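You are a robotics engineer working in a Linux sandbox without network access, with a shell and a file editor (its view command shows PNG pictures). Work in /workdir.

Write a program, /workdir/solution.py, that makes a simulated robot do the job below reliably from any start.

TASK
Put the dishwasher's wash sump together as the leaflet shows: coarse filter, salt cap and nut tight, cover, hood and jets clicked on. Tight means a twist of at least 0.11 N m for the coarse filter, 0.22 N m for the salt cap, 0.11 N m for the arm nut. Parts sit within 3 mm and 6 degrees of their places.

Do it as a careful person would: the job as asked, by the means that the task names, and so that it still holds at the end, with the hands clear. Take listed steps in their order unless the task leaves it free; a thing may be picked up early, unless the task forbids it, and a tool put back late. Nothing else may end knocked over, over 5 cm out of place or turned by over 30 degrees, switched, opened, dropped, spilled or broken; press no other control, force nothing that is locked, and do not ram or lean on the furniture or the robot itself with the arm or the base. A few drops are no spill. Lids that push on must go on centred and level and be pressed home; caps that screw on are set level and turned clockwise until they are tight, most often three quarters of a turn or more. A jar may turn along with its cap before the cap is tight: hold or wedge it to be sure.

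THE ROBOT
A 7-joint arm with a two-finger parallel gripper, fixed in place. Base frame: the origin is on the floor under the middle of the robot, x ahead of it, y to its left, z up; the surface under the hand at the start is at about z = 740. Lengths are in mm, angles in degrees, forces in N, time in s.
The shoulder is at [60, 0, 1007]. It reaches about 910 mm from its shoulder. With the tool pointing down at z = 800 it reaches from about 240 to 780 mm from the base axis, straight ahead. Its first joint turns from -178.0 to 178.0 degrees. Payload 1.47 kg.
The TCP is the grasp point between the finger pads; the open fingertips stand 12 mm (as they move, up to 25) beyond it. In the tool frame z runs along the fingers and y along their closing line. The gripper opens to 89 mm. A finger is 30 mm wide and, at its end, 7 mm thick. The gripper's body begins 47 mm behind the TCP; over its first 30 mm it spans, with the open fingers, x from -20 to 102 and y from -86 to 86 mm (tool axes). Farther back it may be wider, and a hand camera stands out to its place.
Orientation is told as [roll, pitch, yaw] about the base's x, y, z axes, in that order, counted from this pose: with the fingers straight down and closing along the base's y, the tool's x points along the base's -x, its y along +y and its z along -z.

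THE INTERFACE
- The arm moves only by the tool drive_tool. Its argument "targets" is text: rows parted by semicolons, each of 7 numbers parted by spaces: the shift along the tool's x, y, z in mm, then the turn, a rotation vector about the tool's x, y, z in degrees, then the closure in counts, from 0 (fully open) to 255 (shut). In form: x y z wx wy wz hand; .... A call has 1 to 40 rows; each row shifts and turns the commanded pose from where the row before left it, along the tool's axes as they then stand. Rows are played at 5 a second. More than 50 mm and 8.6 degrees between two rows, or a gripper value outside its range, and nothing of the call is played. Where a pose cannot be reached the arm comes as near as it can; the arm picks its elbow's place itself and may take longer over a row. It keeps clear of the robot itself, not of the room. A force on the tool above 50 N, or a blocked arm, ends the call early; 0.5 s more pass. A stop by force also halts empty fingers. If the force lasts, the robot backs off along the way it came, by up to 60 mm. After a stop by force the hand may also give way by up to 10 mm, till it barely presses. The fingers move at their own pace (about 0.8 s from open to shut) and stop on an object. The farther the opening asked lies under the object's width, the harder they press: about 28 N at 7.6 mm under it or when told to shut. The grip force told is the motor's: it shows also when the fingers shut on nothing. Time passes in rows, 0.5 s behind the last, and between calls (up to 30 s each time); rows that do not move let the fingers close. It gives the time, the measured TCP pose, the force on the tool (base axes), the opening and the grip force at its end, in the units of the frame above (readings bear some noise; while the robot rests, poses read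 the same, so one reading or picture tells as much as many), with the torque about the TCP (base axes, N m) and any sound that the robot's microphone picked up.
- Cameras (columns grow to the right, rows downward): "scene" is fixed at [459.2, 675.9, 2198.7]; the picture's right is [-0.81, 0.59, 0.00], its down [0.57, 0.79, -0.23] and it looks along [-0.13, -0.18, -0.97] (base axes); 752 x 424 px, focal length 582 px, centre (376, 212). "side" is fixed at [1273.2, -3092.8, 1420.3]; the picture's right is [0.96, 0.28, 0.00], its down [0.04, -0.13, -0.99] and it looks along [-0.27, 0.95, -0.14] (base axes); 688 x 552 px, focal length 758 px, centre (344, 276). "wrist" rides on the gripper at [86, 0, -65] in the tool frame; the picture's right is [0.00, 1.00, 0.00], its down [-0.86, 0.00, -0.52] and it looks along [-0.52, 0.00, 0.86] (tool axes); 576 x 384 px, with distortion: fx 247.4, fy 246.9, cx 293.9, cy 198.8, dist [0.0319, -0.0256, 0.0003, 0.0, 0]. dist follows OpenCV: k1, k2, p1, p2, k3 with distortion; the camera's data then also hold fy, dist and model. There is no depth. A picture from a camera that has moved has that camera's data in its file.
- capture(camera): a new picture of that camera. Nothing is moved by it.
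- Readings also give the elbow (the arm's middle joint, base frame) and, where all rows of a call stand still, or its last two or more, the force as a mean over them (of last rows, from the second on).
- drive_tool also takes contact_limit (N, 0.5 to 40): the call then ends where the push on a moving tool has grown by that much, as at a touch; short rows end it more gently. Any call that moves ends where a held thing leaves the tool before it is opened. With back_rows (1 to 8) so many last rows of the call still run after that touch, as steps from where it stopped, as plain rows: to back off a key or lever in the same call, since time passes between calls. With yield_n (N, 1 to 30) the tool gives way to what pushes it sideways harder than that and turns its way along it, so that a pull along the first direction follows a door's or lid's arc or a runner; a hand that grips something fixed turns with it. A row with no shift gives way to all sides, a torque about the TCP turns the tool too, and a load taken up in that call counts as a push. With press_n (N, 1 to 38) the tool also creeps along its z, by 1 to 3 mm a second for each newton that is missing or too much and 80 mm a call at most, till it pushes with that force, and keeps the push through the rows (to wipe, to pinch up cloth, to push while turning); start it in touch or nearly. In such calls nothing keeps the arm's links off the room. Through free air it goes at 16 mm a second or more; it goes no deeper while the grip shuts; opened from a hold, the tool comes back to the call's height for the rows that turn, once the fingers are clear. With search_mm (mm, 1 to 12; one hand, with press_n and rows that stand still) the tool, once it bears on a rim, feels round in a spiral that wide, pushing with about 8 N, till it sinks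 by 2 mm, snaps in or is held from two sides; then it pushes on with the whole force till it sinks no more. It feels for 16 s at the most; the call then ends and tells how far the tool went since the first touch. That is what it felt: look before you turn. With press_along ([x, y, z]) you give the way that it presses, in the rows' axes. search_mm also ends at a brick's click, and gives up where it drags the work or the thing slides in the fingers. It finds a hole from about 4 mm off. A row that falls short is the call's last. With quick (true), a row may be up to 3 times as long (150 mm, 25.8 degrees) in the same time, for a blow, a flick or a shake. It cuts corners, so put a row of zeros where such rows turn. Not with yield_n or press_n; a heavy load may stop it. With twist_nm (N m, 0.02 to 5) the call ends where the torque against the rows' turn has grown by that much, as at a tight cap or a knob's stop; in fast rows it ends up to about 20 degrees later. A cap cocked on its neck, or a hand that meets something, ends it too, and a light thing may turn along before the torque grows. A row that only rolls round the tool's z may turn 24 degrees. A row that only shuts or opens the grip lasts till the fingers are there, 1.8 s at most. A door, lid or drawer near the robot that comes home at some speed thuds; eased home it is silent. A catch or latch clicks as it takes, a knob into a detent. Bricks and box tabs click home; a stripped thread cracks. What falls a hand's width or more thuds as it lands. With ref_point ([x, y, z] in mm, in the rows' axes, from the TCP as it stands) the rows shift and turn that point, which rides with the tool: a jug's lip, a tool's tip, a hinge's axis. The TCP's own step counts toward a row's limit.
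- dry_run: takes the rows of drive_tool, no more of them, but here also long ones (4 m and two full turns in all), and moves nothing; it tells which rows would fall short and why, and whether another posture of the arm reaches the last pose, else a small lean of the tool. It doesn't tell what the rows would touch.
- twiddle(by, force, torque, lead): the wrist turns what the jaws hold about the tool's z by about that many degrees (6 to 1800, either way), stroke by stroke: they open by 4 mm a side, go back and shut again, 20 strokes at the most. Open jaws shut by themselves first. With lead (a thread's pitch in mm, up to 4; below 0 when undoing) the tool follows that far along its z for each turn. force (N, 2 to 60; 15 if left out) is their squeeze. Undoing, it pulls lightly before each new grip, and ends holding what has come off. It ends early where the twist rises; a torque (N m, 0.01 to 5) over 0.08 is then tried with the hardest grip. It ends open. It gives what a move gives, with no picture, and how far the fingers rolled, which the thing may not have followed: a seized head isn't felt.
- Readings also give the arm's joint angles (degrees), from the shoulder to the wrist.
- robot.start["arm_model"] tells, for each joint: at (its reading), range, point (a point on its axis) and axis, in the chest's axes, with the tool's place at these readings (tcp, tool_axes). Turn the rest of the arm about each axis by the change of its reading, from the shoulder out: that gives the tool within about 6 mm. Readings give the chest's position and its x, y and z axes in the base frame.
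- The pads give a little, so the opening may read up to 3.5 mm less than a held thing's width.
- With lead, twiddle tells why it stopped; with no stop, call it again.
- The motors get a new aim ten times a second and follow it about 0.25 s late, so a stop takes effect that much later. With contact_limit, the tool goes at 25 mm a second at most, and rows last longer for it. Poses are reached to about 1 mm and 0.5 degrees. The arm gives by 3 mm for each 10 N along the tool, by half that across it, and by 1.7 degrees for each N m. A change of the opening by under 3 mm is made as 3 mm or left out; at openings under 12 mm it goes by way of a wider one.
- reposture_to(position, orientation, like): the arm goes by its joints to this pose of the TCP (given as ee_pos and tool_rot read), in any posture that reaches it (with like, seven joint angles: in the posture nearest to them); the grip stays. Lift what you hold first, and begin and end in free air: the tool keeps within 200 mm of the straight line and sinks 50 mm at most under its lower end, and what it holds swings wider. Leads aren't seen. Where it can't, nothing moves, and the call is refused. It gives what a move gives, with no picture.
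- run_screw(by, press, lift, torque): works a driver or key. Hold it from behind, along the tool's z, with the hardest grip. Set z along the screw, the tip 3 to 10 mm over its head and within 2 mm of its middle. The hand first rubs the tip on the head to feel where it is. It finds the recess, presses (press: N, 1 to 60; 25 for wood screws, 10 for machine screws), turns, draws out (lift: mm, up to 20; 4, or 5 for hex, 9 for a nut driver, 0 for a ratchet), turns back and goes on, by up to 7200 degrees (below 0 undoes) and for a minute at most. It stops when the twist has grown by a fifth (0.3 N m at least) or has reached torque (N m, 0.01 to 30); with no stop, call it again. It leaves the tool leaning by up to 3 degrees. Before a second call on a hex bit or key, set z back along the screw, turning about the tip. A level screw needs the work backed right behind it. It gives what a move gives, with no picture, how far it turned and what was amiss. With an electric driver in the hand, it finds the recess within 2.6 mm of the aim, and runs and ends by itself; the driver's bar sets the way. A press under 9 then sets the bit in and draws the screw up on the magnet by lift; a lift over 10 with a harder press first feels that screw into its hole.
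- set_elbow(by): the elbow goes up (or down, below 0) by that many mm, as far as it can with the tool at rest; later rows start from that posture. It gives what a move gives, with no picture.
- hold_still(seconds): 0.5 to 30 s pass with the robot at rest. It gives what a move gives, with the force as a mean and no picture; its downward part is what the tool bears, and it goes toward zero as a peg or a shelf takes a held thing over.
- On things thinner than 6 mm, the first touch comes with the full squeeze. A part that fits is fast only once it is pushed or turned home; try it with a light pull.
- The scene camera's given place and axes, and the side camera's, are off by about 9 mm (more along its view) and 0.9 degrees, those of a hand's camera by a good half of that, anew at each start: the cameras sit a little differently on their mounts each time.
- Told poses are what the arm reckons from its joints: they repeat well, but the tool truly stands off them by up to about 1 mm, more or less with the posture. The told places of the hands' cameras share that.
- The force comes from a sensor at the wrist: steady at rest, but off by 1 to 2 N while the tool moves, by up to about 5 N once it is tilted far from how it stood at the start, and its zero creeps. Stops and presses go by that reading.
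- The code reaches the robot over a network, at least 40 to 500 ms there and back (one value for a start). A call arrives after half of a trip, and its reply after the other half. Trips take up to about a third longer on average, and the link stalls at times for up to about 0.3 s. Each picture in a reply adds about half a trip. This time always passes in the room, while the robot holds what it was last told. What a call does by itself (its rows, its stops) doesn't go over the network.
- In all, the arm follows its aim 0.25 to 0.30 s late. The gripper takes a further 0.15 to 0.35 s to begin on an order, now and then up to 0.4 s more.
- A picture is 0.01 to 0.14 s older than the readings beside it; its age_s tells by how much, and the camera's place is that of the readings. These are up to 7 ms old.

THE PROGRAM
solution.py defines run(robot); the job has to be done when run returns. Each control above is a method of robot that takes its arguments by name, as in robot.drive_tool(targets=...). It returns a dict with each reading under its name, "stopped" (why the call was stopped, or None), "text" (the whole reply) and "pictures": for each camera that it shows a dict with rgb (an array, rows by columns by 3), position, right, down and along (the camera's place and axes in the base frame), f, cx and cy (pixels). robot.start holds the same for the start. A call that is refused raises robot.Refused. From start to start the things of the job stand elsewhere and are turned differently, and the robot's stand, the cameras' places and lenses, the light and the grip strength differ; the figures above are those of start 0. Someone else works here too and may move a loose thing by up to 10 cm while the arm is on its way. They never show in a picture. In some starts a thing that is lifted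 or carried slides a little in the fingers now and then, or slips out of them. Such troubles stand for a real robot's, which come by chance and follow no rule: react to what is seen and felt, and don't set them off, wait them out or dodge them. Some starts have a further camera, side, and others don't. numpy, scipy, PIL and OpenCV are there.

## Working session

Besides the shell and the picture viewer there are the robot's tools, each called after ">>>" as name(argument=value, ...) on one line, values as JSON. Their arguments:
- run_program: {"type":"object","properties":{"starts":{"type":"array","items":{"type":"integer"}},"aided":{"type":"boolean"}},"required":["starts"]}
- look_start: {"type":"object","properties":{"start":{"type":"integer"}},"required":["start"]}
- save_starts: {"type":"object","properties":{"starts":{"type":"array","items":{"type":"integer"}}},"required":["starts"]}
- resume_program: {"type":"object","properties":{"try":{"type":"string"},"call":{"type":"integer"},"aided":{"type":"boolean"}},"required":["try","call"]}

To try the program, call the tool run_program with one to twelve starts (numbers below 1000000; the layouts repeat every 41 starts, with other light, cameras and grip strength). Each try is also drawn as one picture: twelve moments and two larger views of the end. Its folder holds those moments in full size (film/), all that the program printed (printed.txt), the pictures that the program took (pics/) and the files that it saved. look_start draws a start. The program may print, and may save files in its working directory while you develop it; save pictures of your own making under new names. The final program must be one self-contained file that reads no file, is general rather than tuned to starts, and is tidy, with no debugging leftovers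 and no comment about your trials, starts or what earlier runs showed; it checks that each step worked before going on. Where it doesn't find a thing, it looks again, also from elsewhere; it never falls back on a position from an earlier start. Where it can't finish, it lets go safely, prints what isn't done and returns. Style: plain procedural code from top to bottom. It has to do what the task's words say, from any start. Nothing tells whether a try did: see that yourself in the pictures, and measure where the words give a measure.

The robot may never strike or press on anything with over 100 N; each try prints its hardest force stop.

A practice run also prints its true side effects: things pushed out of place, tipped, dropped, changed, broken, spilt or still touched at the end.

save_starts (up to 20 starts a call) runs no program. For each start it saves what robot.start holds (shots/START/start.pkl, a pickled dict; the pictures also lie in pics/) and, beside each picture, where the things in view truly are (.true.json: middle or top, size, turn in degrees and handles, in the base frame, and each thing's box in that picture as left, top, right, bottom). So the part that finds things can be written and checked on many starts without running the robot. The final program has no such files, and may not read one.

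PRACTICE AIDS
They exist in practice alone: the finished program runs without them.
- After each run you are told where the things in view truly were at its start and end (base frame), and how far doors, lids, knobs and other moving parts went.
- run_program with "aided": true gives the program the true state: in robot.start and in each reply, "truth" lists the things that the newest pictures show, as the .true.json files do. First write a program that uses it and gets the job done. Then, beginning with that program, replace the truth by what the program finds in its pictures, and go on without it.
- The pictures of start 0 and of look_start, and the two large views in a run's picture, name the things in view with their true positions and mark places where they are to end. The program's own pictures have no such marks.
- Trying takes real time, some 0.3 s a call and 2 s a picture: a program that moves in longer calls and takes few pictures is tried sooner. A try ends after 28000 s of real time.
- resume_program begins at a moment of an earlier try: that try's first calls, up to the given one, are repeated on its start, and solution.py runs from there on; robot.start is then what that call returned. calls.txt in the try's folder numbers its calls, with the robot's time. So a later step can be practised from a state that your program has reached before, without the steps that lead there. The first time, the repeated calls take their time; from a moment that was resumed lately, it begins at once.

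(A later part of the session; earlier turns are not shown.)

```bash
cd /workdir; cat src/g_plan.py src/g_zhunt.py
```

```text
# ---------------------------------------------------------------- keeping clear of things

def column(x, y, radius, top):
    """Points on the side and the top of an upright cylinder that stands on the table."""
    count = max(8, int(radius))
    rings = [circle(radius, z, count)[0] for z in np.arange(top, W.sump[2], -10.0)]
    rings += [circle(r, top, count)[0] for r in np.arange(radius - 8, 0, -8.0)]
    return np.concatenate(rings) + [x, y, 0]


def block(u0, u1, v0, v1, top, spacing=10.0):
    """Points on a block that stands on the table, square to the sump."""
    u, v, z = np.meshgrid(*(np.linspace(a, b, int(abs(b - a) / spacing) + 2) for a, b in ((u0, u1), (v0, v1), (0, top))))
    skin = (u == u0) | (u == u1) | (v == v0) | (v == v1) | (z == top)
    return on_sump(u[skin], v[skin], z[skin])


def points_of(thing):
    """Points on the outside of a part."""
    radius, height = size_of(thing.kind)
    corners = [corner for corner in PROFILES[thing.kind] if corner[0] > 0]
    corners += [(r, (z + z2) / 2) for (r, z), (r2, z2) in zip(corners, corners[1:]) if z2 - z > 12]
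    points = [circle(r, z, max(8, int(r)))[0] for r, z in corners] + [circle(radius / 2, height, 6)[0]]
    if thing.kind == "impeller":
        points.append(circle(radius, 11, 16)[0])
    if thing.kind == "spray arm":
        points += [[[x, side * (20.5 - 0.064 * abs(x)), z] for x in np.linspace(-145, 145, 37)
                    for side in (-1, 1) for z in (0, 16)], [[x, 0, 24] for x in PEGS]]
    return thing.foot + np.concatenate(points) @ thing.axes.T


def room_points():
    """The sump, the leaflet, the wall and the neighbouring kit."""
    shapes = [("bowl", 50, 43), ("pump", 27, 33), ("valve", 14, 31), ("salt", 27, 43),
              ("tower", 13.5, 84), ("tower", 7, 105), ("tower", 4.5, 118)]
    points = [column(*on_sump(*BOSSES[name][:2])[:2], radius, W.sump[2] + top) for name, radius, top in shapes]
    points += [block(-75.5, 75.5, -110.5, 110.5, 12, 7), block(33, 57, -132, 132, 8), block(-220, 300, 390, 391, 400, 20),
               block(-66, 142, -490, -372, 30, 14), block(-54, 94, -478, -384, 80, 14), block(-54, 94, -465, -395, 113, 14), block(-190, -105, -450, -366, 20, 14)]
    u, v, turn = W.leaflet
    along, up, back = np.meshgrid(np.linspace(-212, 212, 36), np.linspace(0, 265, 24), [0, 0.5, 1])
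    keep = (back == 0) | (abs(along) == 212)
    depth = 0.51 * up + back * (193 - 0.728 * up)
    points.append(on_sump(u, v) + depth[keep, None] * direction(W.sump[3] + turn)
                  + along[keep, None] * direction(W.sump[3] + turn + 90) + up[keep, None] * UP)
    return np.concatenate(points + [W.rest])


def obstacles(but=None):
    return np.concatenate([room_points()] + [points_of(thing) for thing in W.loose + W.fitted if thing is not but])


def hand_boxes(opening):
    """The hand as boxes in the tool's frame, on the +y side: lowest and highest corners."""
    y, tip = opening / 2, tip_length(opening)
    return np.array([[[-15.5, y, tip - 41], [15.5, y + 7.5, tip]],
                     [[-9, y, tip - 41], [9, y + 14, tip - 9]],
                     [[-17, y, tip - 60], [17, y + 24, tip - 41]],
                     [[-20, 0, -77], [20, y + 42, tip - 55]],
                     [[-20, 0, -110], [102, 52, -47]],
                     [[-48, 0, -260], [48, 62, -77]],
                     [[-70, 0, -320], [70, 70, -200]]])


def clearance(points, position, axes, openings):
    """The least distance between the hand, at any of these openings, and the points."""
    local = (points - position) @ axes
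    local[:, 1] = abs(local[:, 1])
    local = local[(local[:, 0] > -90) & (local[:, 0] < 125) & (local[:, 1] < 110) & (local[:, 2] < 50)]
    boxes = np.concatenate([hand_boxes(opening) for opening in openings])
    outside = np.maximum(boxes[:, None, 0] - local, local - boxes[:, None, 1])
    return (np.linalg.norm(np.maximum(outside, 0), axis=2) + np.minimum(outside.max(2), 0)).min(initial=20.0)


def carried(position=None, axes=None):
    """The held part as it stands with the tool in that pose (or in its present one)."""
    position, axes = measured_pose() if position is None else (position, axes)
    return make_thing(W.held.kind, position + axes @ W.held.foot, axes @ W.held.axes)


def hand_depth(axes, opening):
    """How far the hand reaches under the TCP."""
    tip = tip_length(opening)
    return -(np.array([[-15.5, 0, tip], [15.5, 0, tip], [102, 0, -47], [-20, 0, tip - 55], [-48, 0, -77]]) @ axes[2]).min()


def part_depth(held, axes):
    """How far a held part reaches under the TCP."""
    return -(points_of(held) @ axes[2]).min()


def depth_under_tcp(axes):
    return max(hand_depth(axes, W.reading["width"]), part_depth(W.held, axes) if W.held else 0)


def room_on_way(poses, points, opening):
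    """The least clearance of the hand and of what it holds along these poses, up to 10 mm."""
    points = points[points[:, 2] > min(position[2] - depth_under_tcp(axes) for position, axes in poses[::4]) - 15]
    room = min(clearance(points, *pose, [opening]) for pose in poses)
    if W.held:
        swept = np.concatenate([position + points_of(W.held) @ axes.T for position, axes in poses])
        room = min(room, cKDTree(points).query(swept, distance_upper_bound=20)[0].min())
    return min(room, 10) - 8 * (not all(in_reach(*pose, spare=0) for pose in poses[::2]))


def lifted(position, heading, lean, level):
    """The pose straight over this one at that height, or as near under it as the arm gets."""
    for height in np.arange(level, position[2], -10.0):
        if height < position[2] + 60 or in_reach(np.array([*position[:2], height]), tool_axes(heading, lean), 3):
            return np.array([*position[:2], height]), heading, lean
    return position, heading, lean


def stops_between(start, end, level, detour):
    """The corners of a way at that height or over it; a detour turns the hand in the middle of the arm's reach."""
    start, end = lifted(*start, level), lifted(*end, level)
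    if not detour:
        return [start, end]
    angle = bearing((start[0] + end[0]) / 2)
    place = SHOULDER + 400 * direction(angle) + (max(start[0][2], end[0][2], level) - SHOULDER[2]) * UP
    return [start, *((place, heading + angle - bearing(position), lean) for position, heading, lean in (start, end)), end]


def plan_way(position, heading, lean, opening):
    """The corners of the lowest way to a pose that clears everything, or None."""
    start, points = (W.position, *heading_and_lean(W.axes)), obstacles()
    floor = W.sump[2] + CARRY_HEIGHT + max(depth_under_tcp(W.axes), depth_under_tcp(tool_axes(heading, lean)))
    room, best = min(1, room_on_way([(W.position, W.axes)], points, opening) - 1), None
    for detour in (False, True):
        for level in floor + np.arange(0, 200, 15.0):
            stops = stops_between(start, (position, heading, lean), level, detour)
            found = room_on_way([pose for here, there in zip(stops, stops[1:]) for pose in path_from(*here, *there, 12)],
                                points, opening)
            if found > room + 0.5:
                room, best = found, stops
            if room > 9:
                break
        if room > 6:
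            break
    if room < 8 or detour: note("NARROW WAY", room, detour, best is None)
    return best


def travel(position, heading, lean, opening=None):
    """Go up, across and down to a pose."""
    end = (np.array(position, float), heading, lean)
    stops = plan_way(*end, opening or W.reading["width"])
    if stops is None:
        raise NoWay("there is no clear way for the hand")
    if stops[0][0][2] > W.position[2] + 1:
        go(path_from(W.position, *stops[0][1:], *stops[0], 25))
    if opening is not None:
        W.closure = counts(opening)
    for here, there in zip(stops, stops[1:]):
        poses = path_from(*here, *there, 40)
        leg = int(np.ceil(len(poses) / (1 + abs(bearing(here[0]) - bearing(there[0])) // 35)))
        for first in range(0, len(poses), leg):
            go(poses[first:first + leg])
            raise_elbow()
    if W.position[2] > end[0][2] + 1:
        go(path_from(*stops[-1], *end, 25))


def go(poses):
    """Drive through free air, where any stop is a mishap."""
    for _ in range(3):
        stopped = drive(poses)
        if stopped:
            raise Mishap("the arm was stopped: " + stopped)
        if np.linalg.norm(measured_pose()[0] - W.position) < 6:
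            return
        note("SHORT", (measured_pose()[0] - W.position).round(1), W.reading["joint angles"])
        goal = W.position, *heading_and_lean(W.axes)
        W.position, W.axes = measured_pose()
        poses = path_from(W.position, *heading_and_lean(W.axes), *goal, 15)
    raise Mishap("the arm fell short of its pose")


def pose_margin(points, position, axes, openings):
    """The room round the hand on its way down to a pose; below zero where it cannot get there."""
    if not all(in_reach(position + rise * UP, axes) for rise in (0, 70)):
        return -99.0
    return min(clearance(points, position + rise * UP, axes, openings) for rise in (0, 30, 60))


def withdraw():
    """Rise over the work and take up a well-bent posture."""
    heading = bearing(W.sump)
    position = SHOULDER + 400 * direction(heading) + 20 * UP
    try:
        travel(position, heading, 0)
    finally:
        if W.position[2] > W.sump[2] + 180:
            reposture(position, tool_axes(heading))

# ---------------------------------------------------------------- finding a part that was moved or dropped

def covered(view, things):
    """The pixels that these things take up in a view."""
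    mask = np.zeros(view.clear.shape, np.uint8)
    for thing in things:
        if thing.kind in SEALS:
            ring = thing.foot + circle(size_of(thing.kind)[0] - 2, 2, 24)[0] @ thing.axes.T
            cv2.polylines(mask, [np.round(project(view, ring)).astype(np.int32)], True, 1, 4)
        else:
            cv2.fillConvexPoly(mask, cv2.convexHull(np.round(project(view, points_of(thing))).astype(np.int32)), 1)
    return cv2.dilate(mask, np.ones((5, 5), np.uint8))


def edge_strength(view):
    return np.sqrt((view.gx ** 2 + view.gy ** 2).mean(2))


def evidence(kind, view, before):
    """For each pixel, whether it shows the part: an edge that is new, near its colour, and on no other part."""
    table = on_sump(*np.mgrid[-200:201:40, -360:361:40].reshape(2, -1))
    table = table[inside(view, table)]
    warp = cv2.findHomography(project(before, table), project(view, table))[0]
    old = np.where(before.clear > 0, edge_strength(before) * (1 - covered(before, W.first_stock)), 9)
    old = cv2.warpPerspective(cv2.dilate(old, np.ones((3, 3), np.uint8)), warp, old.shape[::-1], borderValue=9)
    strength = edge_strength(view)
    found = np.clip(2 * (strength - 1.5 * old - np.median(strength)), 0, 1) * view.clear
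    found *= 0.2 + cv2.dilate(likeness(kind, view.tints[..., :3], 1.5), np.ones((5, 5), np.uint8))
    found *= 1 - 0.85 * covered(view, W.loose + W.fitted)
    return cv2.GaussianBlur(np.dstack([found, view.clear]), (0, 0), 2 + 0.5 * size_of(kind)[0])


def likely_places(kind, views, count):
    """Where the part's middle may be, by all the views together."""
    radius, height = size_of(kind)
    span = np.hypot(radius, height / 2)
    places = on_sump(*np.mgrid[-212:290:4, -420:346:4, min(radius, height / 2):125:6].reshape(3, -1))
    gap = cKDTree(obstacles()).query(places, distance_upper_bound=span + 3)[0]
    places = places[((places[:, 2] < W.sump[2] + span) | (gap < span + 3)) & (gap > min(radius, height / 2) - 4)]
    padded = np.concatenate([places, places[:-len(places) % 1000]]).reshape(-1, 1000, 3)
    total = sum(sample(evidence(kind, view, before), project(view, padded)) * inside(view, padded)[..., None]
                for view, before in zip(views, W.first_views)).reshape(-1, 2)[:len(places)]
    scores, found = total[:, 0] / (total[:, 1] + 0.7), []
    for _ in range(count):
        found.append(places[scores.argmax()])
        note("  likely", in_sump(found[-1]).round(), round(scores.max(), 3), miss(make_thing(kind, found[-1] - height / 2 * UP)))
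        scores[np.linalg.norm(places[:, :2] - found[-1][:2], axis=1) < span + 10] = 0
    return found


def inside(view, points):
    size = np.array(view.rgb.shape[1::-1])
    return (abs(project(view, points) - size / 2) < size / 2).all(-1)


def look_round(place, count=3):
    """Close views of a place from different sides."""
    points, poses = obstacles(), []
    points = points[np.linalg.norm(points[:, :2] - place[:2], axis=1) < 400]
    tree = cKDTree(points)
    for heading in bearing(place) + np.arange(-150, 151, 30.0):
        for lean in (-10, 5, 20, 35):
            for distance in (185, 215, 250):
                position, axes = pose_to_see(place, distance, heading, lean), tool_axes(heading, lean)
                if (position[2] - hand_depth(axes, 40) > W.sump[2] + CARRY_HEIGHT
                        and pose_margin(points, position, axes, [FULL_OPENING]) > 12):
                    sight = axes @ [0.518, 0, -0.856]
                    hidden = tree.query(place + np.arange(24, 130, 4.0)[:, None] * sight)[0].min() < 7
                    poses.append((sight, 0.002 * distance + hidden, (position, heading, lean)))
                    break
    chosen = []
    for _ in range(min(count, len(poses))):
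        chosen.append(max(poses, key=lambda pose: min([np.linalg.norm(pose[0] - other[0]) for other in chosen],
                                                      default=-pose[0][2]) - pose[1]))
    views = []
    for _, _, pose in sorted(chosen, key=lambda entry: entry[2][1]):
        try:
            travel(*pose, FULL_OPENING)
        except NoWay:
            continue
        views.append(add_tints(look(), W.table))
    return views


def softened(view, width):
    return SimpleNamespace(**{**vars(view), "edges": cv2.GaussianBlur(view.edges, (0, 0), width)})


def all_attitudes(kind):
    """Turns that point a round part's axis in all directions, about 12 degrees apart."""
    return [turned(swing) @ turned(tilt, [0, 1, 0]) for tilt in np.arange(0, 91 if kind in REVERSIBLE else 181, 11.25)
            for swing in np.linspace(0, 360, 1 + int(30 * np.sin(np.radians(tilt))), endpoint=False)]


def settle(thing, views):
    """Fit all of a thing's pose, and make it exact where it evidently stands on the table."""
    refine(thing, views, np.eye(3), np.eye(3) if thing.kind == "spray arm" else thing.axes.T[:2], (5, 4, 3, 2, 1.5))
    if thing.kind in REVERSIBLE and tilt_of(thing) > 90:
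        thing = flipped(thing)
    low = points_of(thing)[:, 2].min() - W.sump[2]
    if low < 3.5:
        if abs(thing.axes[2, 2]) > np.cos(np.radians(7 if thing.kind in SEALS else 12)):
            level = np.sign(thing.axes[2, 2]) * UP
            thing = swung(thing, Rotation.align_vectors([level], [thing.axes[:, 2]])[0].as_matrix())
        thing.foot = thing.foot + (W.sump[2] - points_of(thing)[:, 2].min()) * UP
    refine(thing, views, np.eye(3)[:2], [UP] if thing.kind == "spray arm" or 1 < tilt_of(thing) < 179 else [])
    thing.score *= colour_score(thing, views)[0] ** 0.1
    return thing


def match_any_way(kind, place, views):
    """The pose of a round part near a place, whichever way it lies."""
    step = 1.8 + 0.09 * size_of(kind)[0]
    soft, shifts = [softened(view, 0.8 * step) for view in views], grid_of(*((way, 4 * step, step) for way in np.eye(3)))
    upright, rough = make_thing(kind, place - size_of(kind)[1] / 2 * UP), []
    for attitude in all_attitudes(kind):
        thing = swung(upright, attitude)
        above = points_of(thing)[:, 2].min() + shifts[:, 2] > W.sump[2] - 1 - step
        if above.any():
            rough.append(best_match([thing], soft, shifts[above]))
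    rough = sorted(rough, key=lambda thing: -thing.score)[:14]
    soft = [softened(view, 1.2) for view in views]
    fits = [settle(best_match([thing], soft, shifts / 4), views) for thing in rough]
    best = max(fits, key=lambda thing: thing.score, default=None)
    if best and kind not in REVERSIBLE:
        other = settle(best_match([flipped(best)], soft, shifts / 3), views)
        note("  flip %.2f %.2f" % (best.score, other.score))
        best = max(best, other, key=lambda thing: thing.score)
    return best


def inspect(kind, place):
    """Look at a place from close by; returns the part as it lies there, or None."""
    views = look_round(place)
    thing = match_any_way(kind, place, views) if views else None
    if thing: note("inspect", kind, in_sump(middle(thing)).round(), "tilt %.0f score %.2f" % (tilt_of(thing), thing.score), miss(thing))
    known = [other for other in W.loose + W.fitted if other.kind not in SEALS]
    if thing and thing.score > 0.36 and all(np.linalg.norm(middle(thing) - middle(other)) > 9 for other in known):
        return thing
    return None


def hunt_arm(views):
    """The spray arm, on the table or across other things."""
    places = on_sump(*np.mgrid[-200:241:40, -340:341:40].reshape(2, -1))
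    for arm in candidates("spray arm", (0, 15, 30, 45, 60), places, views, 10)[:2]:
        close = views_of(arm.foot, views, 60) + look_round(middle(arm))
        pitches = [swung(arm, turned(pitch, arm.axes[:, 1])) for pitch in np.arange(-30, 31, 2.0)]
        arm = best_match(pitches, [softened(view, 1.5) for view in close], grid_of(*((way, 8, 2) for way in np.eye(3))))
        arm = turn_arm(settle(arm, close), close, [0])
        note("inspect arm", in_sump(middle(arm)).round(), "tilt %.0f score %.2f" % (tilt_of(arm), arm.score), miss(arm))
        if arm.score > 0.28:
            return arm
    return None


def hunt(kind, views, first):
    """Look closely at three places where a part seems to be, from that one of the likeliest on; returns it, or None."""
    if kind == "spray arm":
        return hunt_arm(views)
    found = []
    for place in likely_places(kind, views, first + 3)[first:]:
        found += filter(None, [inspect(kind, place)])
        if found and found[-1].score > 0.4:
            break
    return max(found, key=lambda thing: thing.score, default=None)


def still_there(thing, views):
    near = views_of(middle(thing), views)
    return not near or best_match([thing], near, level_shifts(2, 1)).score > (0.15 if thing.kind == "impeller" else 0.25)


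def missing_kinds():
    missing = list(PROFILES) + 2 * ["spray jet"]
    for thing in W.loose + W.fitted:
        missing.remove(thing.kind)
    return missing


def look_again(needed):
    """Check that the loose parts lie where they did, and find those that do not; the needed kind must turn up."""
    views = survey()
    W.loose = [thing for thing in W.loose if still_there(thing, views)]
    note("missing", missing_kinds(), W.tumbled)
    moved = [kind for kind in missing_kinds() if kind not in W.tumbled]
    W.loose += find_parts(views, moved)
    W.tumbled.update(moved)
    for first, shift in ((0, -35), (3, 30)):
        for kind in missing_kinds():
            if not first or kind == needed:
                W.loose += filter(None, [hunt(kind, views, first)])
        if not any(thing.kind == needed for thing in W.loose):
            W.loose += find_parts(survey(shift), [needed])
        if any(thing.kind == needed for thing in W.loose):
            return
    raise NotFound("the %s was not found" % needed)
```

```bash
cd /workdir; cat src/h_handle.py
```

```text
# ---------------------------------------------------------------- choosing a grasp

def is_upright(thing):
    return tilt_of(thing) < (45 if thing.kind in SEALS else 7)


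def on_rest(thing):
    return thing.kind in RINGS and cKDTree(W.rest).query(thing.foot)[0] < 15


def grasp_position(thing, axes):
    """Where the TCP has to be to grip an upright part with the tool at these axes."""
    width, tips, _ = GRIPS[thing.kind]
    point, slant = thing.foot, axes[2, 0]
    inset = min(8.0, 40 * abs(slant))
    if thing.kind in SEALS:
        normal, inset = thing.axes[:, 2], 6.0
        point = point + (size_of(thing.kind)[0] - 2) * unit(axes[:, 1] - (axes[:, 1] @ normal) * normal) + axes[:, 1]
    height = max(point[2] + tips, W.sump[2] + 0.5) + (15 - inset) * abs(slant)
    return np.array([*point[:2], height]) + np.sign(slant) * inset * axes[:, 0] - tip_length(width) * axes[:, 2]


def jaw_gap(thing):
    """The opening with which the fingers go round a part."""
    if thing.kind in SEALS:
        return GRIPS[thing.kind][0] + 8.5
    return GRIPS[thing.kind][0] + (11 if is_upright(thing) else 15)


def in_tool(thing, position, axes):
    return make_thing(thing.kind, (thing.foot - position) @ axes, axes.T @ thing.axes)


def upright_lean(held):
    """The lean at which a held part is upright."""
    middle_lean = np.mean(LEAN_RANGE)
    return middle_lean + wrap(np.degrees(np.arctan2(held.axes[0, 2], -held.axes[2, 2])) - middle_lean)


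def standing_leans(held):
    """Leans at which to put a held part down, the best first: nearly upright or else on its side, with little to fall."""
    ideal, choices = upright_lean(held), []
    for lean in {np.clip(ideal + step, *LEAN_RANGE) for step in np.arange(-126, 127, 7.0)}:
        axes = tool_axes(0, lean)
        fall = max(0.0, hand_depth(axes, GRIPS[held.kind][0]) - part_depth(held, axes))
        tilt = abs(ideal - lean)
        choices.append(((tilt / 4 if tilt < 30 else 12 + abs(tilt - 90) / 3) + fall, lean))
    return sorted(choices)


def upright_grasps(thing, leans):
    """Ways to grip a part that stands upright, as (cost, thing, heading, lean, position)."""
    headings = bearing(thing.foot) + np.arange(-150, 151, 10.0)
    if thing.kind == "spray arm":
        headings = azimuth(thing.axes[:, 0]) + np.array([0, 180])
    now = wrap(heading_and_lean(W.axes)[0] - bearing(W.position))
    return [(abs(wrap(heading - bearing(thing.foot)) - now) / 120 + 6 * (lean != 0) + abs(lean) / 20,
             thing, heading, lean, grasp_position(thing, tool_axes(heading, lean)))
            for lean in ((SEAL_LEAN,) if thing.kind in SEALS else leans) for heading in headings]


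def tipped_grasps(thing):
    """Ways to grip a part that has tipped over, such that a change of the lean stands it up or helps to."""
    width, _, height = GRIPS[thing.kind]
    headings = azimuth(thing.axes[:, 0 if thing.kind == "spray arm" else 2]) + np.array([0, 180])
    turns = (0, -12, 12) if 25 < tilt_of(thing) < 155 or thing.kind == "spray arm" else np.arange(-75, 91, 15)
    own, grasps = points_of(thing), []
    for lean in np.linspace(*LEAN_RANGE, 15):
        for heading in headings:
            axes = tool_axes(heading, lean)
            for side, depth in np.stack(np.meshgrid((-11, -6, 0, 6, 11), (3, 6, 10)), -1).reshape(-1, 2):
                offset = np.array([side, 0, tip_length(width) - depth])
                point = thing.foot + height * thing.axes[:, 2]
                position = point - axes @ offset
                if (position[2] - hand_depth(axes, width) > W.sump[2] + 1
                        and clearance(own, position, axes, [width + 5, width + 15]) > 0):
                    cost = standing_leans(in_tool(thing, position, axes))[0][0] + abs(side) / 6 + (10 - depth) / 3
                    grasps += [(cost + abs(turn) * (0.3 if len(turns) == 3 else 0.02 * np.sin(np.radians(tilt_of(thing))) * 10),
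                                thing, heading + turn, lean, point - tool_axes(heading + turn, lean) @ offset)
                               for turn in turns]
    return grasps


def plan_grasp(thing, extra=(), leans=(0, 10, -10, 20, -20, 30, 38, 45)):
    """The best way to grip a part, as (thing, heading, lean, position), or None where there is no room."""
    points = np.concatenate([obstacles(but=thing), *extra])
    points = points[np.linalg.norm(points[:, :2] - thing.foot[:2], axis=1) < 400]
    if is_upright(thing):
        grasps = upright_grasps(thing, leans)
    else:
        grasps = tipped_grasps(thing) + (tipped_grasps(flipped(thing)) if thing.kind in REVERSIBLE else [])
    best = (-np.inf, None)
    for cost, *grasp in sorted(grasps, key=lambda entry: entry[0]):
        if 13 - cost < best[0]:
            break
        _, heading, lean, position = grasp
        room = pose_margin(points, position, tool_axes(heading, lean), (GRIPS[thing.kind][0], jaw_gap(thing)))
        failures = sum(np.linalg.norm(position - place) < 15 and abs(wrap(heading - way)) < 35 for place, way in W.blocked)
        value = min(room, 9) + 2 * min(room, 2) - cost - 8 * failures
        if room > (-2.6 if on_rest(thing) else 0.5) and value > best[0]:
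            best = (value, grasp)
    return best[1]


# ---------------------------------------------------------------- picking up and setting down

def sight(thing):
    """Look at an upright part from where the hand is, and set its place right; False if it is not there."""
    view = add_tints(look(), W.table)
    shifts = level_shifts(9, 0.75)
    thing.foot = thing.foot + shifts[edge_score(thing, [view], shifts).argmax()]
    if thing.kind == "spray arm":
        turn_arm(thing, [view], np.arange(-9, 9.1, 1.0))
    else:
        refine(thing, [view], np.eye(3)[:2])
    note("sight", thing.kind, round(thing.score, 2), miss(thing))
    return thing.score > 0.26


def lower(height, limit=3.0, step=1.5):
    """Go gently till the TCP is at that height or something is touched; True at a touch."""
    position, axes = W.position, W.axes
    stopped = move([*position[:2], height], step=step, contact_limit=limit)
    if stopped:
        W.position, W.axes = np.array([*position[:2], W.position[2]]), axes
    return bool(stopped)


def drag(thing):
    """Draw a part out of a tight corner, with the shut fingertips on its top."""
    own, points = points_of(thing), obstacles(but=thing)
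    points = points[np.linalg.norm(points[:, :2] - thing.foot[:2], axis=1) < 400]
    tree, tops = cKDTree(points), own[own[:, 2] > own[:, 2].max() - 1.5]

    def freedom(way):
        u, v, _ = in_sump(own + way).T
        gaps = [min(tree.query(own + share * way)[0].min(), 25 * share) for share in (0.15, 0.4, 0.7, 1)]
        return sum(gaps) - 99 * (u.min() < -195 or v.max() > 330)

    for way in sorted((45 * direction(angle) for angle in range(0, 360, 15)), key=freedom, reverse=True)[:8]:
        contact = tops[(tops @ way).argmax()]
        poses = [(contact - tool_axes(heading, lean) @ [-13 * np.sign(lean), 0, tip_length(0)], heading, lean)
                 for lean in (0, 20, -20) for heading in bearing(contact) + np.arange(-150, 151, 15.0)]
        rooms = [min(pose_margin(points, position + share * way, tool_axes(heading, lean), [0]) for share in (0, 0.5, 1))
                 - abs(lean) / 10 for position, heading, lean in poses]
        if max(rooms) > 1:
            position, heading, lean = poses[np.argmax(rooms)]
            note("drag", thing.kind, in_sump(contact).round(), round(azimuth(way) - W.sump[3]), lean, max(rooms))
            travel(position + 20 * UP, heading, lean, 0)
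            W.loose = [other for other in W.loose if other is not thing]
            W.tumbled.add(thing.kind)
            if lower(position[2] - 4, 3):
                move(W.position + way - 0.7 * UP, step=4, contact_limit=12)
            lower(W.position[2] + 25, 12, 5)
            return


def pick_up(loose):
    """Grip a loose part where it lies, and lift it off."""
    plan = plan_grasp(loose)
    if plan is None:
        drag(loose)
        raise Mishap("there was no room to grip the " + loose.kind)
    thing, heading, lean, position = plan
    kind, axes, top = thing.kind, tool_axes(heading, lean), points_of(thing)[:, 2].max()
    note("pick", kind, in_sump(thing.foot).round(), "tilt %.0f" % tilt_of(thing), "heading", round(wrap(heading - W.sump[3])), "lean", round(lean))
    hover = max(position[2] + 25, max(W.sump[2] + CARRY_HEIGHT + 3, top + 10) + hand_depth(axes, GRIPS[kind][0]))
    W.blocked.append((position, heading))
    travel([*position[:2], hover], heading, lean, jaw_gap(thing))
    if is_upright(thing):
        if not sight(thing):
            W.loose = [other for other in W.loose if other is not loose]
            raise Mishap("the %s is not where it was" % kind)
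        if kind == "spray arm":
            heading += wrap(2 * (azimuth(thing.axes[:, 0]) - heading)) / 2
        position = grasp_position(thing, tool_axes(heading, lean))
    move([*position[:2], hover], heading, lean)
    correct_pose(0.9)
    W.loose = [other for other in W.loose if other is not loose]
    if not lower(top + hand_depth(axes, GRIPS[kind][0]) + 4, 4, 5):
        lower(position[2], 4, 2.5)
    if W.position[2] > position[2] + (4.2 if kind in RINGS else 3.2):
        raise Mishap("the fingers met something at the " + kind)
    W.grip_width = set_opening(0)
    width = GRIPS[kind][0]
    if not width - 2.5 < W.grip_width < (width + 2.5 if is_upright(thing) else 2 * size_of(kind)[0] + 3):
        note("width", W.grip_width)
        set_opening(max(jaw_gap(thing), W.grip_width + 6))
        raise Mishap("the fingers missed the " + kind)
    W.held = in_tool(thing, measured_pose()[0], W.axes)
    square_up()
    if lower(W.position[2] + 8, 12, 4):
        let_go(20)
        raise Mishap("the %s does not come free" % kind)
    W.blocked.pop()


def square_up():
    """The pads centre a part between them and turn it square to them."""
    held = W.held
    if held.kind != "spray arm":
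        held = swung(held, Rotation.align_vectors([held.axes[:, 2] * [1, 0, 1]], [held.axes[:, 2]])[0].as_matrix())
    held.foot[1] = 2 - size_of(held.kind)[0] if held.kind in SEALS else 0
    W.held = held


def check_grip():
    """Look at the held part, and note where it has slid to in the fingers; returns the view."""
    view = add_tints(look(), W.table)
    expected = carried(view.tcp, view.tool)
    x, y, z = view.tool.T
    if expected.kind in SEALS:
        pitches = [swung(expected, turned(pitch, y)) for pitch in (0, -8, 8)]
        seen = best_match(pitches, [view], grid_of((x, 10, 0.75), (z, 10, 0.75)))
        moved = refine(seen, [view], [x, z], np.eye(3)[:2]).score > 0.4
    else:
        shifts = grid_of((x, 7, 0.5), (z, 7, 0.5))
        scores = edge_score(expected, [view], shifts) - 0.035 * np.linalg.norm(shifts, axis=1)
        seen = make_thing(expected.kind, expected.foot + shifts[scores.argmax()], expected.axes)
        seen.score = edge_score(seen, [view])[0]
        moved = seen.score > edge_score(expected, [view])[0] + 0.15
    note("in hand", "%.2f -> %.2f" % (edge_score(expected, [view])[0], seen.score), moved, ((seen.foot - expected.foot) @ view.tool).round(1), "tilt %.0f" % tilt_of(seen), W.reading["width"], miss(expected), miss(seen))
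    if moved:
        W.held = in_tool(seen, view.tcp, view.tool)
    return view


def let_go(rise, gap=None):
    """Open the fingers a little and draw them up off the part."""
    thing, W.held = carried(), None
    set_opening(gap or W.grip_width + 8)
    go(path_from(W.position, *heading_and_lean(W.axes), W.position + rise * UP, *heading_and_lean(W.axes), 12))
    return thing


def tcp_for(foot, axes):
    """Where the TCP has to be for the held part's foot to be there."""
    return foot - axes @ W.held.foot


def free_spot(lean, extra):
    """A pose that puts the held part on the table where the hand can take it from above, or None."""
    kind, heading = W.held.kind, heading_and_lean(W.axes)[0]
    points = np.concatenate([obstacles(), *extra])
    tree = cKDTree(points[:, :2])
    spots = on_sump(*np.mgrid[-160:200:15, -330:300:15].reshape(2, -1))
    room = tree.query(spots[:, :2])[0] - size_of(kind)[0]
    value = np.minimum(room, 50) - np.linalg.norm(spots - W.position, axis=1) / 25
    if abs(lean - upright_lean(W.held)) > 5:
        u, v, _ = in_sump(spots).T
        value += np.minimum(np.minimum(u + 213, 346 - v), 130) / 4
    value[(reach(spots.T) < 280) | (reach(spots.T) > 660) | (room < 12)] = -np.inf
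    for spot in spots[np.argsort(-value)[:min(60, np.isfinite(value).sum())]]:
        for new_heading in sorted(bearing(spot) + np.arange(-150, 151, 15.0), key=lambda h: abs(wrap(h - heading))):
            axes = tool_axes(new_heading, lean)
            position = spot - (axes @ middle(W.held)) * [1, 1, 0] + depth_under_tcp(axes) * UP
            outside = points_of(carried(position, axes))
            if (pose_margin(points, position, axes, [W.grip_width + 11]) > 8 and tree.query(outside[:, :2])[0].min() > 10
                    and in_sump(outside)[:, 0].min() > -205):
                standing = make_thing(kind, spot, turned(new_heading))
                if plan_grasp(standing, extra, leans=(0,)):
                    return position, new_heading
                break
    return None


def set_aside(extra=()):
    """Put the held part on a free spot of the table, as nearly upright as the grip allows; returns it as it lies."""
    kind = W.held.kind
    for _, lean in standing_leans(W.held)[:8]:
        spot = free_spot(lean, extra)
        if spot:
            break
    else:
        raise Mishap("there is no free spot for the " + kind)
    position, heading = spot
    sure = W.was_upright and abs(lean - upright_lean(W.held)) < 5 and kind not in SEALS
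    note("set aside", kind, in_sump(position).round(), "heading", round(wrap(heading - W.sump[3])), "lean %.0f of %.0f" % (lean, upright_lean(W.held)))
    travel(position + CARRY_HEIGHT * UP, heading, lean)
    if not lower(position[2] + 12, 3, 5):
        lower(position[2] - 6)
    thing = let_go(size_of(kind)[1] + 10, W.grip_width + 11)
    if sure or kind == "spray arm":
        thing = make_thing(kind, [*thing.foot[:2], W.sump[2]], turned(azimuth(thing.axes[:, 0])))
    else:
        thing = inspect(kind, np.array([*middle(thing)[:2], W.sump[2] + size_of(kind)[1] / 2]))
    if thing is None:
        W.tumbled.add(kind)
        raise Mishap("the %s did not stay where it was put" % kind)
    W.loose.append(thing)
    return thing


def take(thing):
    """Pick a part up, by way of the table till it is upright in a straight grip."""
    for _ in range(6):
        W.was_upright = tilt_of(thing) < 10
        pick_up(thing)
        if W.was_upright and (thing.kind in SEALS or abs(upright_lean(W.held)) < 2):
            return
        thing = set_aside()
    raise Mishap("the %s does not stand up" % thing.kind)


def fetch(kind):
    """Take a part of this kind into the hand; one that lies tipped over goes first, before it gets in the way."""
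    if not any(thing.kind == kind for thing in W.loose):
        look_again(kind)
    take(max((thing for thing in W.loose if thing.kind == kind), key=tilt_of))
```

```bash
cd /workdir; cat src/i_steps.py src/z_run.py src/dev.py; cat e30.py
```

```text
# ---------------------------------------------------------------- fitting the parts

def hover_over(foot, heading, rim):
    """Carry the held part to just over its place, clear of a rim at that height; returns the view from there."""
    lean = np.clip(upright_lean(W.held), SEAL_LEAN - 12, SEAL_LEAN + 12) if W.held.kind in SEALS else 0.0
    travel(tcp_for(np.array([*foot[:2], W.sump[2] + rim + 14]), tool_axes(heading, lean)), heading, lean)
    return check_grip()


def foot_height():
    return in_sump(carried().foot)[2]


def line_up(foot, entry):
    """Bring the held part to just over the height where it enters its place, and centre it there."""
    goal = tcp_for(np.array([*foot[:2], W.sump[2] + entry + 3]), W.axes)
    move([*goal[:2], W.position[2]])
    lower(goal[2], 3, 3)
    correct_pose(0.35)


def insert(foot, entry, depth):
    """Lower the held part till its foot is at that depth, feeling for the way in if it lands on a rim."""
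    line_up(foot, entry)
    lower(W.position[2] - foot_height() + depth - 2.5)
    note("inserted to", round(foot_height(), 1), "of", depth, force())
    if foot_height() > depth + 2:
        drive(3 * [(W.position, W.axes)], press_n=9, search_mm=3)
        note("SEARCH", W.reading["stopped"], W.reading["ee_pos"], force())
        W.position, W.axes = measured_pose()
        lower(W.position[2] - foot_height() + depth - 2.5)
        note("inserted to", round(foot_height(), 1), "of", depth, force())
    if foot_height() > depth + 2:
        raise Mishap("the %s does not go in" % W.held.kind)


def push(lowest, limit):
    """Press down step by step till something snaps; the TCP stays over that height and under that force."""
    start, base = W.position, force()[2]
    inward = -direction(bearing(start))
    for depth in np.arange(1.5, 22, 1.5):
        drive([(start - depth * UP + 0.2 * depth * inward, W.axes)] * 2)
        say("%.1f:%.0f" % (W.reading["ee_pos"][2] - lowest, force()[2]), end=" ")
        if "snap" in W.heard or force()[2] - base > limit or W.reading["ee_pos"][2] < lowest or W.reading["stopped"]:
            break
    move([*start[:2], W.reading["ee_pos"][2]], step=3)
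    return "snap" in W.heard


def press_home(thing):
    """Click a part on with the shut fingertips."""
    top = thing.foot[2] + size_of(thing.kind)[1] + tip_length(0)
    move([*thing.foot[:2], max(top + 14, W.position[2])])
    set_opening(0)
    lower(top - 2)
    snapped = push(top - 2, 33)
    move(W.position + 20 * UP)
    return snapped


def twist():
    return W.reading["torque"][2]


def screw(foot, first, last, pitch, torque):
    """Turn the held part clockwise in strokes between two headings till it takes that torque; returns the turn."""
    kind, total, snug = W.held.kind, 0.0, False
    lowest = foot[2] + GRIPS[kind][1] + tip_length(GRIPS[kind][0])
    height, base = W.position[2], twist()
    for _ in range(30):
        position = W.position
        if snug:
            for turn in np.arange(1.5, min(first - last, 60), 1.5):
                drive([(position, tool_axes(first - turn))] * 2)
                say("%.2f" % (twist() - base), end=" ")
                if twist() - base > torque:
                    return total + turn
            snug = False
        else:
            far = height - lowest > pitch * (first - last + 250) / 360
            turns = np.linspace(0, first - last, int((first - last) / (20 if far else 8)) + 2)
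            snug = bool(drive([(position - (0.8 + pitch * (40 if far else turn) / 360) * UP, tool_axes(first - turn))
                               for turn in turns], twist_nm=0.6 * torque))
            turn = wrap(first - bearing(foot)) - wrap(heading_and_lean(W.axes)[0] - bearing(foot))
        total += turn
        say("|%d F%.0f,%.0f T%.2f" % (total, np.hypot(*force()[:2]), force()[2], twist() - base), end=" ")
        height = max(lowest, height - pitch * turn / 360)
        held, W.held = W.held, None
        set_opening(GRIPS[kind][0] + 8)
        heading = first - turn
        move([*foot[:2], height], heading, 0)
        drive([(W.position, tool_axes(h)) for h in np.linspace(heading, first, int(turn / 22) + 2)[1:]] + [(W.position, tool_axes(first))])
        base = twist()
        if abs(set_opening(0) - GRIPS[kind][0]) > 3:
            set_opening(GRIPS[kind][0] + 8)
            raise Mishap("the %s came off its thread" % kind)
        W.held = held
    raise Mishap("the %s does not get tight" % kind)


def shows_in_place(thing, views, shown_from):
    """Whether the part shows in its place, rather than higher or not at all."""
    seen = make_thing(thing.kind, thing.foot, thing.axes)
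    seen.shown = lambda points: points[:, 2] > shown_from
    shifts = grid_of((np.eye(3)[0], 0.7, 0.7), (np.eye(3)[1], 0.7, 0.7), (UP, 12, 0.5)) + 9 * UP
    scores = edge_score(seen, views, shifts)
    low = shifts[:, 2] < 2.6
    note("SITS", thing.kind, "score %.2f against %.2f" % (scores[low].max(), scores[~low].max()), miss(thing))
    return scores[low].max() > max(0.2, scores[~low].max())


def confirm(thing, shown_from=-1.0):
    """Make sure that a part sits in its place, if need be by looks from other sides."""
    views = [look()]
    if not (shows_in_place(thing, views, shown_from)
            or shows_in_place(thing, views + look_round(middle(thing)), shown_from)):
        W.tumbled.add(thing.kind)
        raise Mishap("the %s does not sit in its place" % thing.kind)


def seat(kind, boss, height):
    return make_thing(kind, on_sump(*BOSSES[boss][:2], height), turned(W.sump[3] + 90))


def back_off(thing, gap=None):
    """Let go of the fitted part and rise till it is in full view."""
    let_go(size_of(thing.kind)[1] - GRIPS[thing.kind][1] + 22, gap)


def drop_in(kind, boss, height, heading, rim, entry, shown_from):
    """Fit a part that only has to be lowered into its place."""
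    thing = seat(kind, boss, height)
    fetch(kind)
    if kind == "spray arm":
        heading = 90 if W.held.axes[0, 0] > 0 else -90
    hover_over(thing.foot, W.sump[3] + heading, rim)
    insert(thing.foot, entry, height)
    back_off(thing)
    if kind == "bearing ring":
        move(W.position + 15 * UP)
    confirm(thing, shown_from)
    return thing


def click_on(kind, boss, height, heading):
    """Fit a part that is pushed on till it snaps."""
    thing = seat(kind, boss, height)
    fetch(kind)
    hover_over(thing.foot, W.sump[3] + heading, 46)
    W.heard = ""
    insert(thing.foot, BOSSES[boss][2], height + 1.5)
    snapped = "snap" in W.heard or push(W.position[2] - 3.5, 27)
    back_off(thing)
    if not (snapped or press_home(thing)):
        raise Mishap("the %s does not click on" % kind)
    confirm(thing)
    return thing


def screw_on(kind, boss, height, first, last, rim, start, pitch, torque):
    """Fit a part that is set on its thread and turned tight."""
    thing = seat(kind, boss, height)
    fetch(kind)
    hover_over(thing.foot, W.sump[3] + first, rim)
    insert(thing.foot, rim, start)
    total = screw(thing.foot, W.sump[3] + first, W.sump[3] + last, pitch, torque)
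    note("tight after", total)
    back_off(thing)
    confirm(thing, 30 if kind == "coarse filter" else -1)
    return thing


def seal_lies(thing):
    """Look whether all of a seal that shows is down on its seat."""
    view = add_tints(look(), W.table)
    rubber = (likeness(thing.kind, view.tints[..., :3], 1.3) > 0.3) & (view.clear > 0)
    radius = size_of(thing.kind)[0] - 2
    scale = view.focal[0] / np.linalg.norm(camera(view)[1] - thing.foot)
    around, seated = np.zeros((2, *rubber.shape), np.uint8)
    outside = np.concatenate([circle(radius + 14, z, 24)[0] for z in (-8, 28)])
    cv2.fillConvexPoly(around, cv2.convexHull(np.round(project(view, thing.foot + outside)).astype(np.int32)), 1)
    ring = np.round(project(view, thing.foot + circle(radius, 1.8, 48)[0])).astype(np.int32)
    cv2.polylines(seated, [ring], True, 1, int(9 * scale))
    down, astray = (rubber & (seated > 0)).sum() / scale ** 2, (rubber & (around > seated)).sum() / scale ** 2
    note("SEAL down %.0f astray %.0f" % (down, astray), miss(thing))
    return down > 70 and astray < 0.2 * down


def centre_seal(thing, boss):
    """Bring the held seal down over its boss, till the picture shows it centred with a finger on the rim."""
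    rim = BOSSES[boss][2]
    line_up(thing.foot, rim + 6)
    top = W.position[2]
    lower(top - 14, 3)
    low = W.position[2] + 0.7
    for _ in range(6):
        move([*W.position[:2], low + 5], step=5)
        move([*W.position[:2], low], step=2.5)
        error = (find_rim(boss, check_grip()) - carried().foot) * [1, 1, 0]
        note("seal off by", error.round(2), "down %.1f" % (top - low))
        if np.linalg.norm(error) < 0.35:
            return
        move([*W.position[:2], low + 3], step=3)
        move(W.position + 0.8 * error)


def comb(thing, boss):
    """Wipe a seal that hangs on the rim outward with a finger on either side, and push it down."""
    gap = 2 * PROFILES[thing.kind][0][0] + 2
    rim = W.sump[2] + BOSSES[boss][2] + tip_length(gap - 10)
    set_opening(gap - 10)
    correct_pose(0.4)
    lower(rim + 10, 3, 4)
    lower(rim - 2, 3)
    note("comb at", W.position[2] - rim)
    set_opening(gap)
    lower(thing.foot[2] + 3.6 + tip_length(gap), 6)
    note("comb", W.position[2] - thing.foot[2] - 3.6 - tip_length(gap))
    move([*thing.foot[:2], rim + 30], step=12)


def seal_is_on(thing, boss, helping):
    """Look from two sides whether a seal lies on its seat, helping it down if it does not."""
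    for heading in (-125, -50) if boss == "salt" else (-125, 140):
        travel([*thing.foot[:2], W.sump[2] + BOSSES[boss][2] + 54], W.sump[3] + heading, 0, 60)
        if seal_lies(thing):
            return True
        if helping:
            comb(thing, boss)
            if seal_lies(thing):
                return True
    return False


def lay_seal(kind, boss, height):
    """Let a soft seal fall round its boss."""
    thing = seat(kind, boss, height)
    fallen = [other for other in W.loose if other.kind == kind and np.linalg.norm(other.foot[:2] - thing.foot[:2]) < 4]
    if fallen and seal_is_on(thing, boss, True):
        W.loose = [other for other in W.loose if other.kind != kind]
        return thing
    fetch(kind)
    points, over = obstacles(), on_sump(*BOSSES[boss][:3]) + 14 * UP
    now = heading_and_lean(W.axes)[0]

    def merit(heading):
        axes = tool_axes(heading, SEAL_LEAN)
        return min(pose_margin(points, tcp_for(over, axes), axes, [12]), 9) - abs(wrap(heading - now)) / 120

    hover_over(thing.foot, max(bearing(over) + np.arange(-150, 151, 10.0), key=merit), 46)
    centre_seal(thing, boss)
    let_go(25, 11)
    if not seal_is_on(thing, boss, True):
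        raise Mishap("the %s does not lie on its seat" % kind)
    return thing


def measure_arm(arm, view):
    """See how far the spray arm has turned on its tower."""
    choices = [make_thing(arm.kind, arm.foot, turned(angle) @ arm.axes) for angle in np.arange(-30, 30.1, 0.5)]
    best = refine(max(choices, key=lambda choice: edge_score(choice, [view])[0]), [view], [], [UP])
    arm.axes = best.axes
    note("arm yaw", round(azimuth(arm.axes[:, 0]) - W.sump[3], 1), round(best.score, 2), miss(arm))


def fit_arm(kind, *details):
    """Put the spray arm on, after moving the nut and the jets that it would keep the hand from."""
    blades = [points_of(seat(kind, "tower", 88))]
    for thing in [thing for thing in W.loose if thing.kind in ("arm nut", "spray jet")]:
        if not is_upright(thing) or plan_grasp(thing, blades, leans=(0,)) is None:
            W.was_upright = is_upright(thing)
            pick_up(thing)
            set_aside(blades)
    arm = drop_in(kind, *details)
    view = look()
    measure_arm(arm, view)
    if peg_evidence(arm, [view]) < 0:
        note("ARM REVERSED")
        arm.axes = arm.axes @ turned(180)
    return arm


def click_jet(kind, peg):
    """Push a jet on to a peg of the spray arm."""
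    arm = next(thing for thing in W.fitted if thing.kind == "spray arm")
    fetch(kind)
    measure_arm(arm, hover_over(arm.foot + peg * arm.axes[:, 0], azimuth(-peg * arm.axes[:, 0]), 125))
    thing = make_thing(kind, arm.foot + peg * arm.axes[:, 0] + 16 * UP)
    W.heard = ""
    insert(thing.foot, 112, 105)
    if "snap" not in W.heard and not push(W.position[2] - 12, 21) and not lower(W.position[2] + 14, 5):
        raise Mishap("a jet does not click on")
    back_off(thing)
    return thing


STEPS = [
    (drop_in, "fine filter", "bowl", 12, 115, 46, 24, 28),
    (drop_in, "filter plate", "bowl", 39, 115, 58, 44, 4),
    (screw_on, "coarse filter", "bowl", 22, 120, -120, 58, 26.7, 4.8, 0.18),
    (drop_in, "check valve", "valve", 12, -110, 44, 32, 19),
    (drop_in, "impeller", "pump", 12, -120, 44, 34, 21),
    (lay_seal, "pump seal", "pump", 22),
    (click_on, "valve hood", "valve", 21, -110),
    (click_on, "pump cover", "pump", 26, -125),
    (lay_seal, "salt seal", "salt", 26),
    (screw_on, "salt cap", "salt", 30, -45, -128, 46, 36.8, 3.2, 0.33),
    (drop_in, "bearing ring", "tower", 84, 0, 118, 106, -1),
    (fit_arm, "spray arm", "tower", 88, 90, 118, 106, -1),
    (screw_on, "arm nut", "tower", 107, 130, -130, 118, 113.9, 1.2, 0.18),
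    (click_jet, "spray jet", PEGS[0]),
    (click_jet, "spray jet", PEGS[1]),
    (click_jet, "spray jet", PEGS[2]),
]


def recover(kind):
    """After a mishap: get the hand free and look where the parts are."""
    W.position, W.axes = measured_pose()
    drive(6 * [(W.position, W.axes)])
    if W.position[2] < W.sump[2] + 170:
        lower(W.position[2] + 30, 15, 5)
    if W.held:
        W.was_upright = False
        set_aside()
    else:
        withdraw()
        look_again(kind)


def carry_out(fit, kind, *details):
    """Do one step of the leaflet, with further tries after mishaps; returns whether it got done."""
    for attempt in range(TRIES):
        try:
            if attempt:
                recover(kind)
            W.fitted.append(fit(kind, *details))
            return True
        except NotFound as mishap:
            note("LOST", mishap)
            break
        except (Mishap, W.robot.Refused) as mishap:
            note("LOST", mishap)
    return False


def run(robot):
    begin(robot)
    W.held, W.heard, W.loose, W.fitted, W.blocked, W.rest, W.leaflet = None, "", [], [], [], np.zeros((0, 3)), (140, 20, 0)
    W.tumbled = set()
    try:
        measure_sump(find_sump())
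        take_stock()
        for step in STEPS:
            W.tag = str(step[1])
            if not carry_out(*step):
                note("FAILED", step[1])
                break
        withdraw()
        look()
    except Mishap as failure:
        note("FAILED", failure)
    except Exception:
        import traceback
        say(traceback.format_exc()); print("CRASH", traceback.format_exc()[-200:])
    finally:
        dump()

import pickle
LOG = []
np.set_printoptions(suppress=True, legacy='1.25')
NOTES=[]
def say(*a,end='\n'): NOTES.append(' '.join(map(str,a))+end)
def note(*a):
    say('[%.0f]' % W.reading['clock'], *a)
    if a[0] in ('LOST','FAILED'): print(NOTES[-1][:110].strip())
def miss(thing):
    T=[t for t in getattr(W,'truth',None) or [] if t['name'].replace('pump imp','imp')==thing.kind]
    if not T: return ''
    t=min(T,key=lambda t:np.linalg.norm(t['centre']-middle(thing)))
    c=middle(thing)+(3*UP if thing.kind=='spray arm' else 0)
    return 'TRUE%s t%s'%((np.array(t['centre'])-c).round(1),t['tilt'])+(' y%.0f'%wrap(t['yaw']+180-W.sump[3]) if thing.kind=='spray arm' else '')
def look():
    r = W.robot.capture(camera="wrist")
    v = make_view(r["pictures"]["wrist"])
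    W.truth = r.get('truth')
    p=dict(r["pictures"]["wrist"]); p['rgb']=cv2.imencode('.png',p['rgb'])[1]
    import sys, copy
    LOG.append(dict(picture=p, reading={k:W.reading[k] for k in ('ee_pos','tool_rot','width','clock','joint angles')}, truth=r.get('truth'), tag=getattr(W,'tag','')+' '+sys._getframe(1).f_code.co_name,
        state=copy.deepcopy({k:[SimpleNamespace(kind=t.kind,foot=t.foot,axes=t.axes) for t in x] if k in ('loose','fitted') else x for k,x in vars(W).items() if k not in ('robot','reading','truth','first_views')})))
    v.index = len(LOG)-1
    return v
def dump(**kw):
    open('notes.txt','w').write(''.join(NOTES))
    pickle.dump(dict(log=LOG, mount=W.mount, sump=getattr(W,'sump',None), **kw), open('log.pkl','wb'))
def begin(robot):
    W.robot, W.reading, W.closure, W.mount, W.tag = robot, robot.start, 0, np.zeros(6), ''
    W.position, W.axes = measured_pose()
    LOG.clear(); NOTES.clear()

GROUPS = [("fine filter", "spray jet", "salt seal"), ("filter plate", "check valve", "arm nut"), ("coarse filter", "impeller", "bearing ring"),
          ("valve hood", "pump seal", "salt cap"), ("pump cover", "spray jet", "spray arm"), ("check valve", "arm nut", "impeller")]
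true_go = go
def go(poses):
    if W.held and getattr(W, 'drop', None) is not None and len(poses) > 3 and np.linalg.norm((poses[-1][0] - W.position)[:2]) > 30:
        k = max(1, int(W.drop * len(poses))); W.drop = None
        rows = []
        for i, (position, axes) in enumerate(poses):
            shift = W.axes.T @ (position - W.position); turn = Rotation.from_matrix(W.axes.T @ axes).as_rotvec(degrees=True)
            rows.append(" ".join("%.3f" % x for x in [*shift, *turn]) + " %d" % (counts(W.grip_width + 5) if i >= k - 1 else 255))
            W.position, W.axes = position, axes
        W.reading = W.robot.drive_tool(targets="; ".join(rows))
        W.position, W.axes = measured_pose()
        note("DROPPED", W.held.kind, in_sump(W.position).round())
        drive(3 * [(W.position, W.axes)], ) if False else None
        held, W.held = W.held, None
        set_opening(held and W.grip_width + 12); W.held = held
        set_opening(0)
    return true_go(poses)
def truth_of(kind):
    look(); return [(in_sump(t['centre']).round().tolist(), t['tilt']) for t in W.truth or [] if t['name'].replace('pump imp', 'imp') == kind]
def trial(kind, *details):
    fetch(kind)
    boss = details[0] if isinstance(details[0], str) else "tower"
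    heading = W.sump[3] + (details[2] if len(details) > 2 else 90) if kind not in SEALS else heading_and_lean(W.axes)[0]
    hover_over(seat(kind, boss, 0).foot, heading, {"tower": 118, "bowl": 58}.get(boss, 46))
    W.was_upright = True
    thing = set_aside(); W.loose = [t for t in W.loose if t is not thing]
    note("RECOVERED", kind, truth_of(kind)); print("OK", kind)
    return thing
def run(robot):
    begin(robot)
    W.held, W.heard, W.loose, W.fitted, W.blocked, W.rest, W.leaflet = None, "", [], [], [], np.zeros((0, 3)), (140, 20, 0)
    W.tumbled = set()
    rng = np.random.default_rng(int(abs(sum(robot.start["joint angles"])) * 10) + SALT)
    try:
        measure_sump(find_sump())
        take_stock(); globals()["TRIES"] = 5
        for kind in rng.permutation(KINDS)[:COUNT]:
            step = next(s for s in STEPS if s[1] == kind); W.tag = str(kind); W.drop = rng.uniform(0.15, 0.9)
            if not carry_out(trial, *step[1:]):
                note("FAILED", kind)
                if W.held: break
                W.loose = [t for t in W.loose if t.kind != kind or kind == "spray jet"]
                if kind in missing_kinds(): W.fitted.append(make_thing(kind, on_sump(-400, 0, -300)))
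    except Mishap as failure:
        note("FAILED", failure)
    except Exception:
        import traceback
        say(traceback.format_exc()); print("CRASH", traceback.format_exc()[-200:])
    finally:
        dump()
SALT, COUNT, KINDS = 1, 3, list(PROFILES)
```

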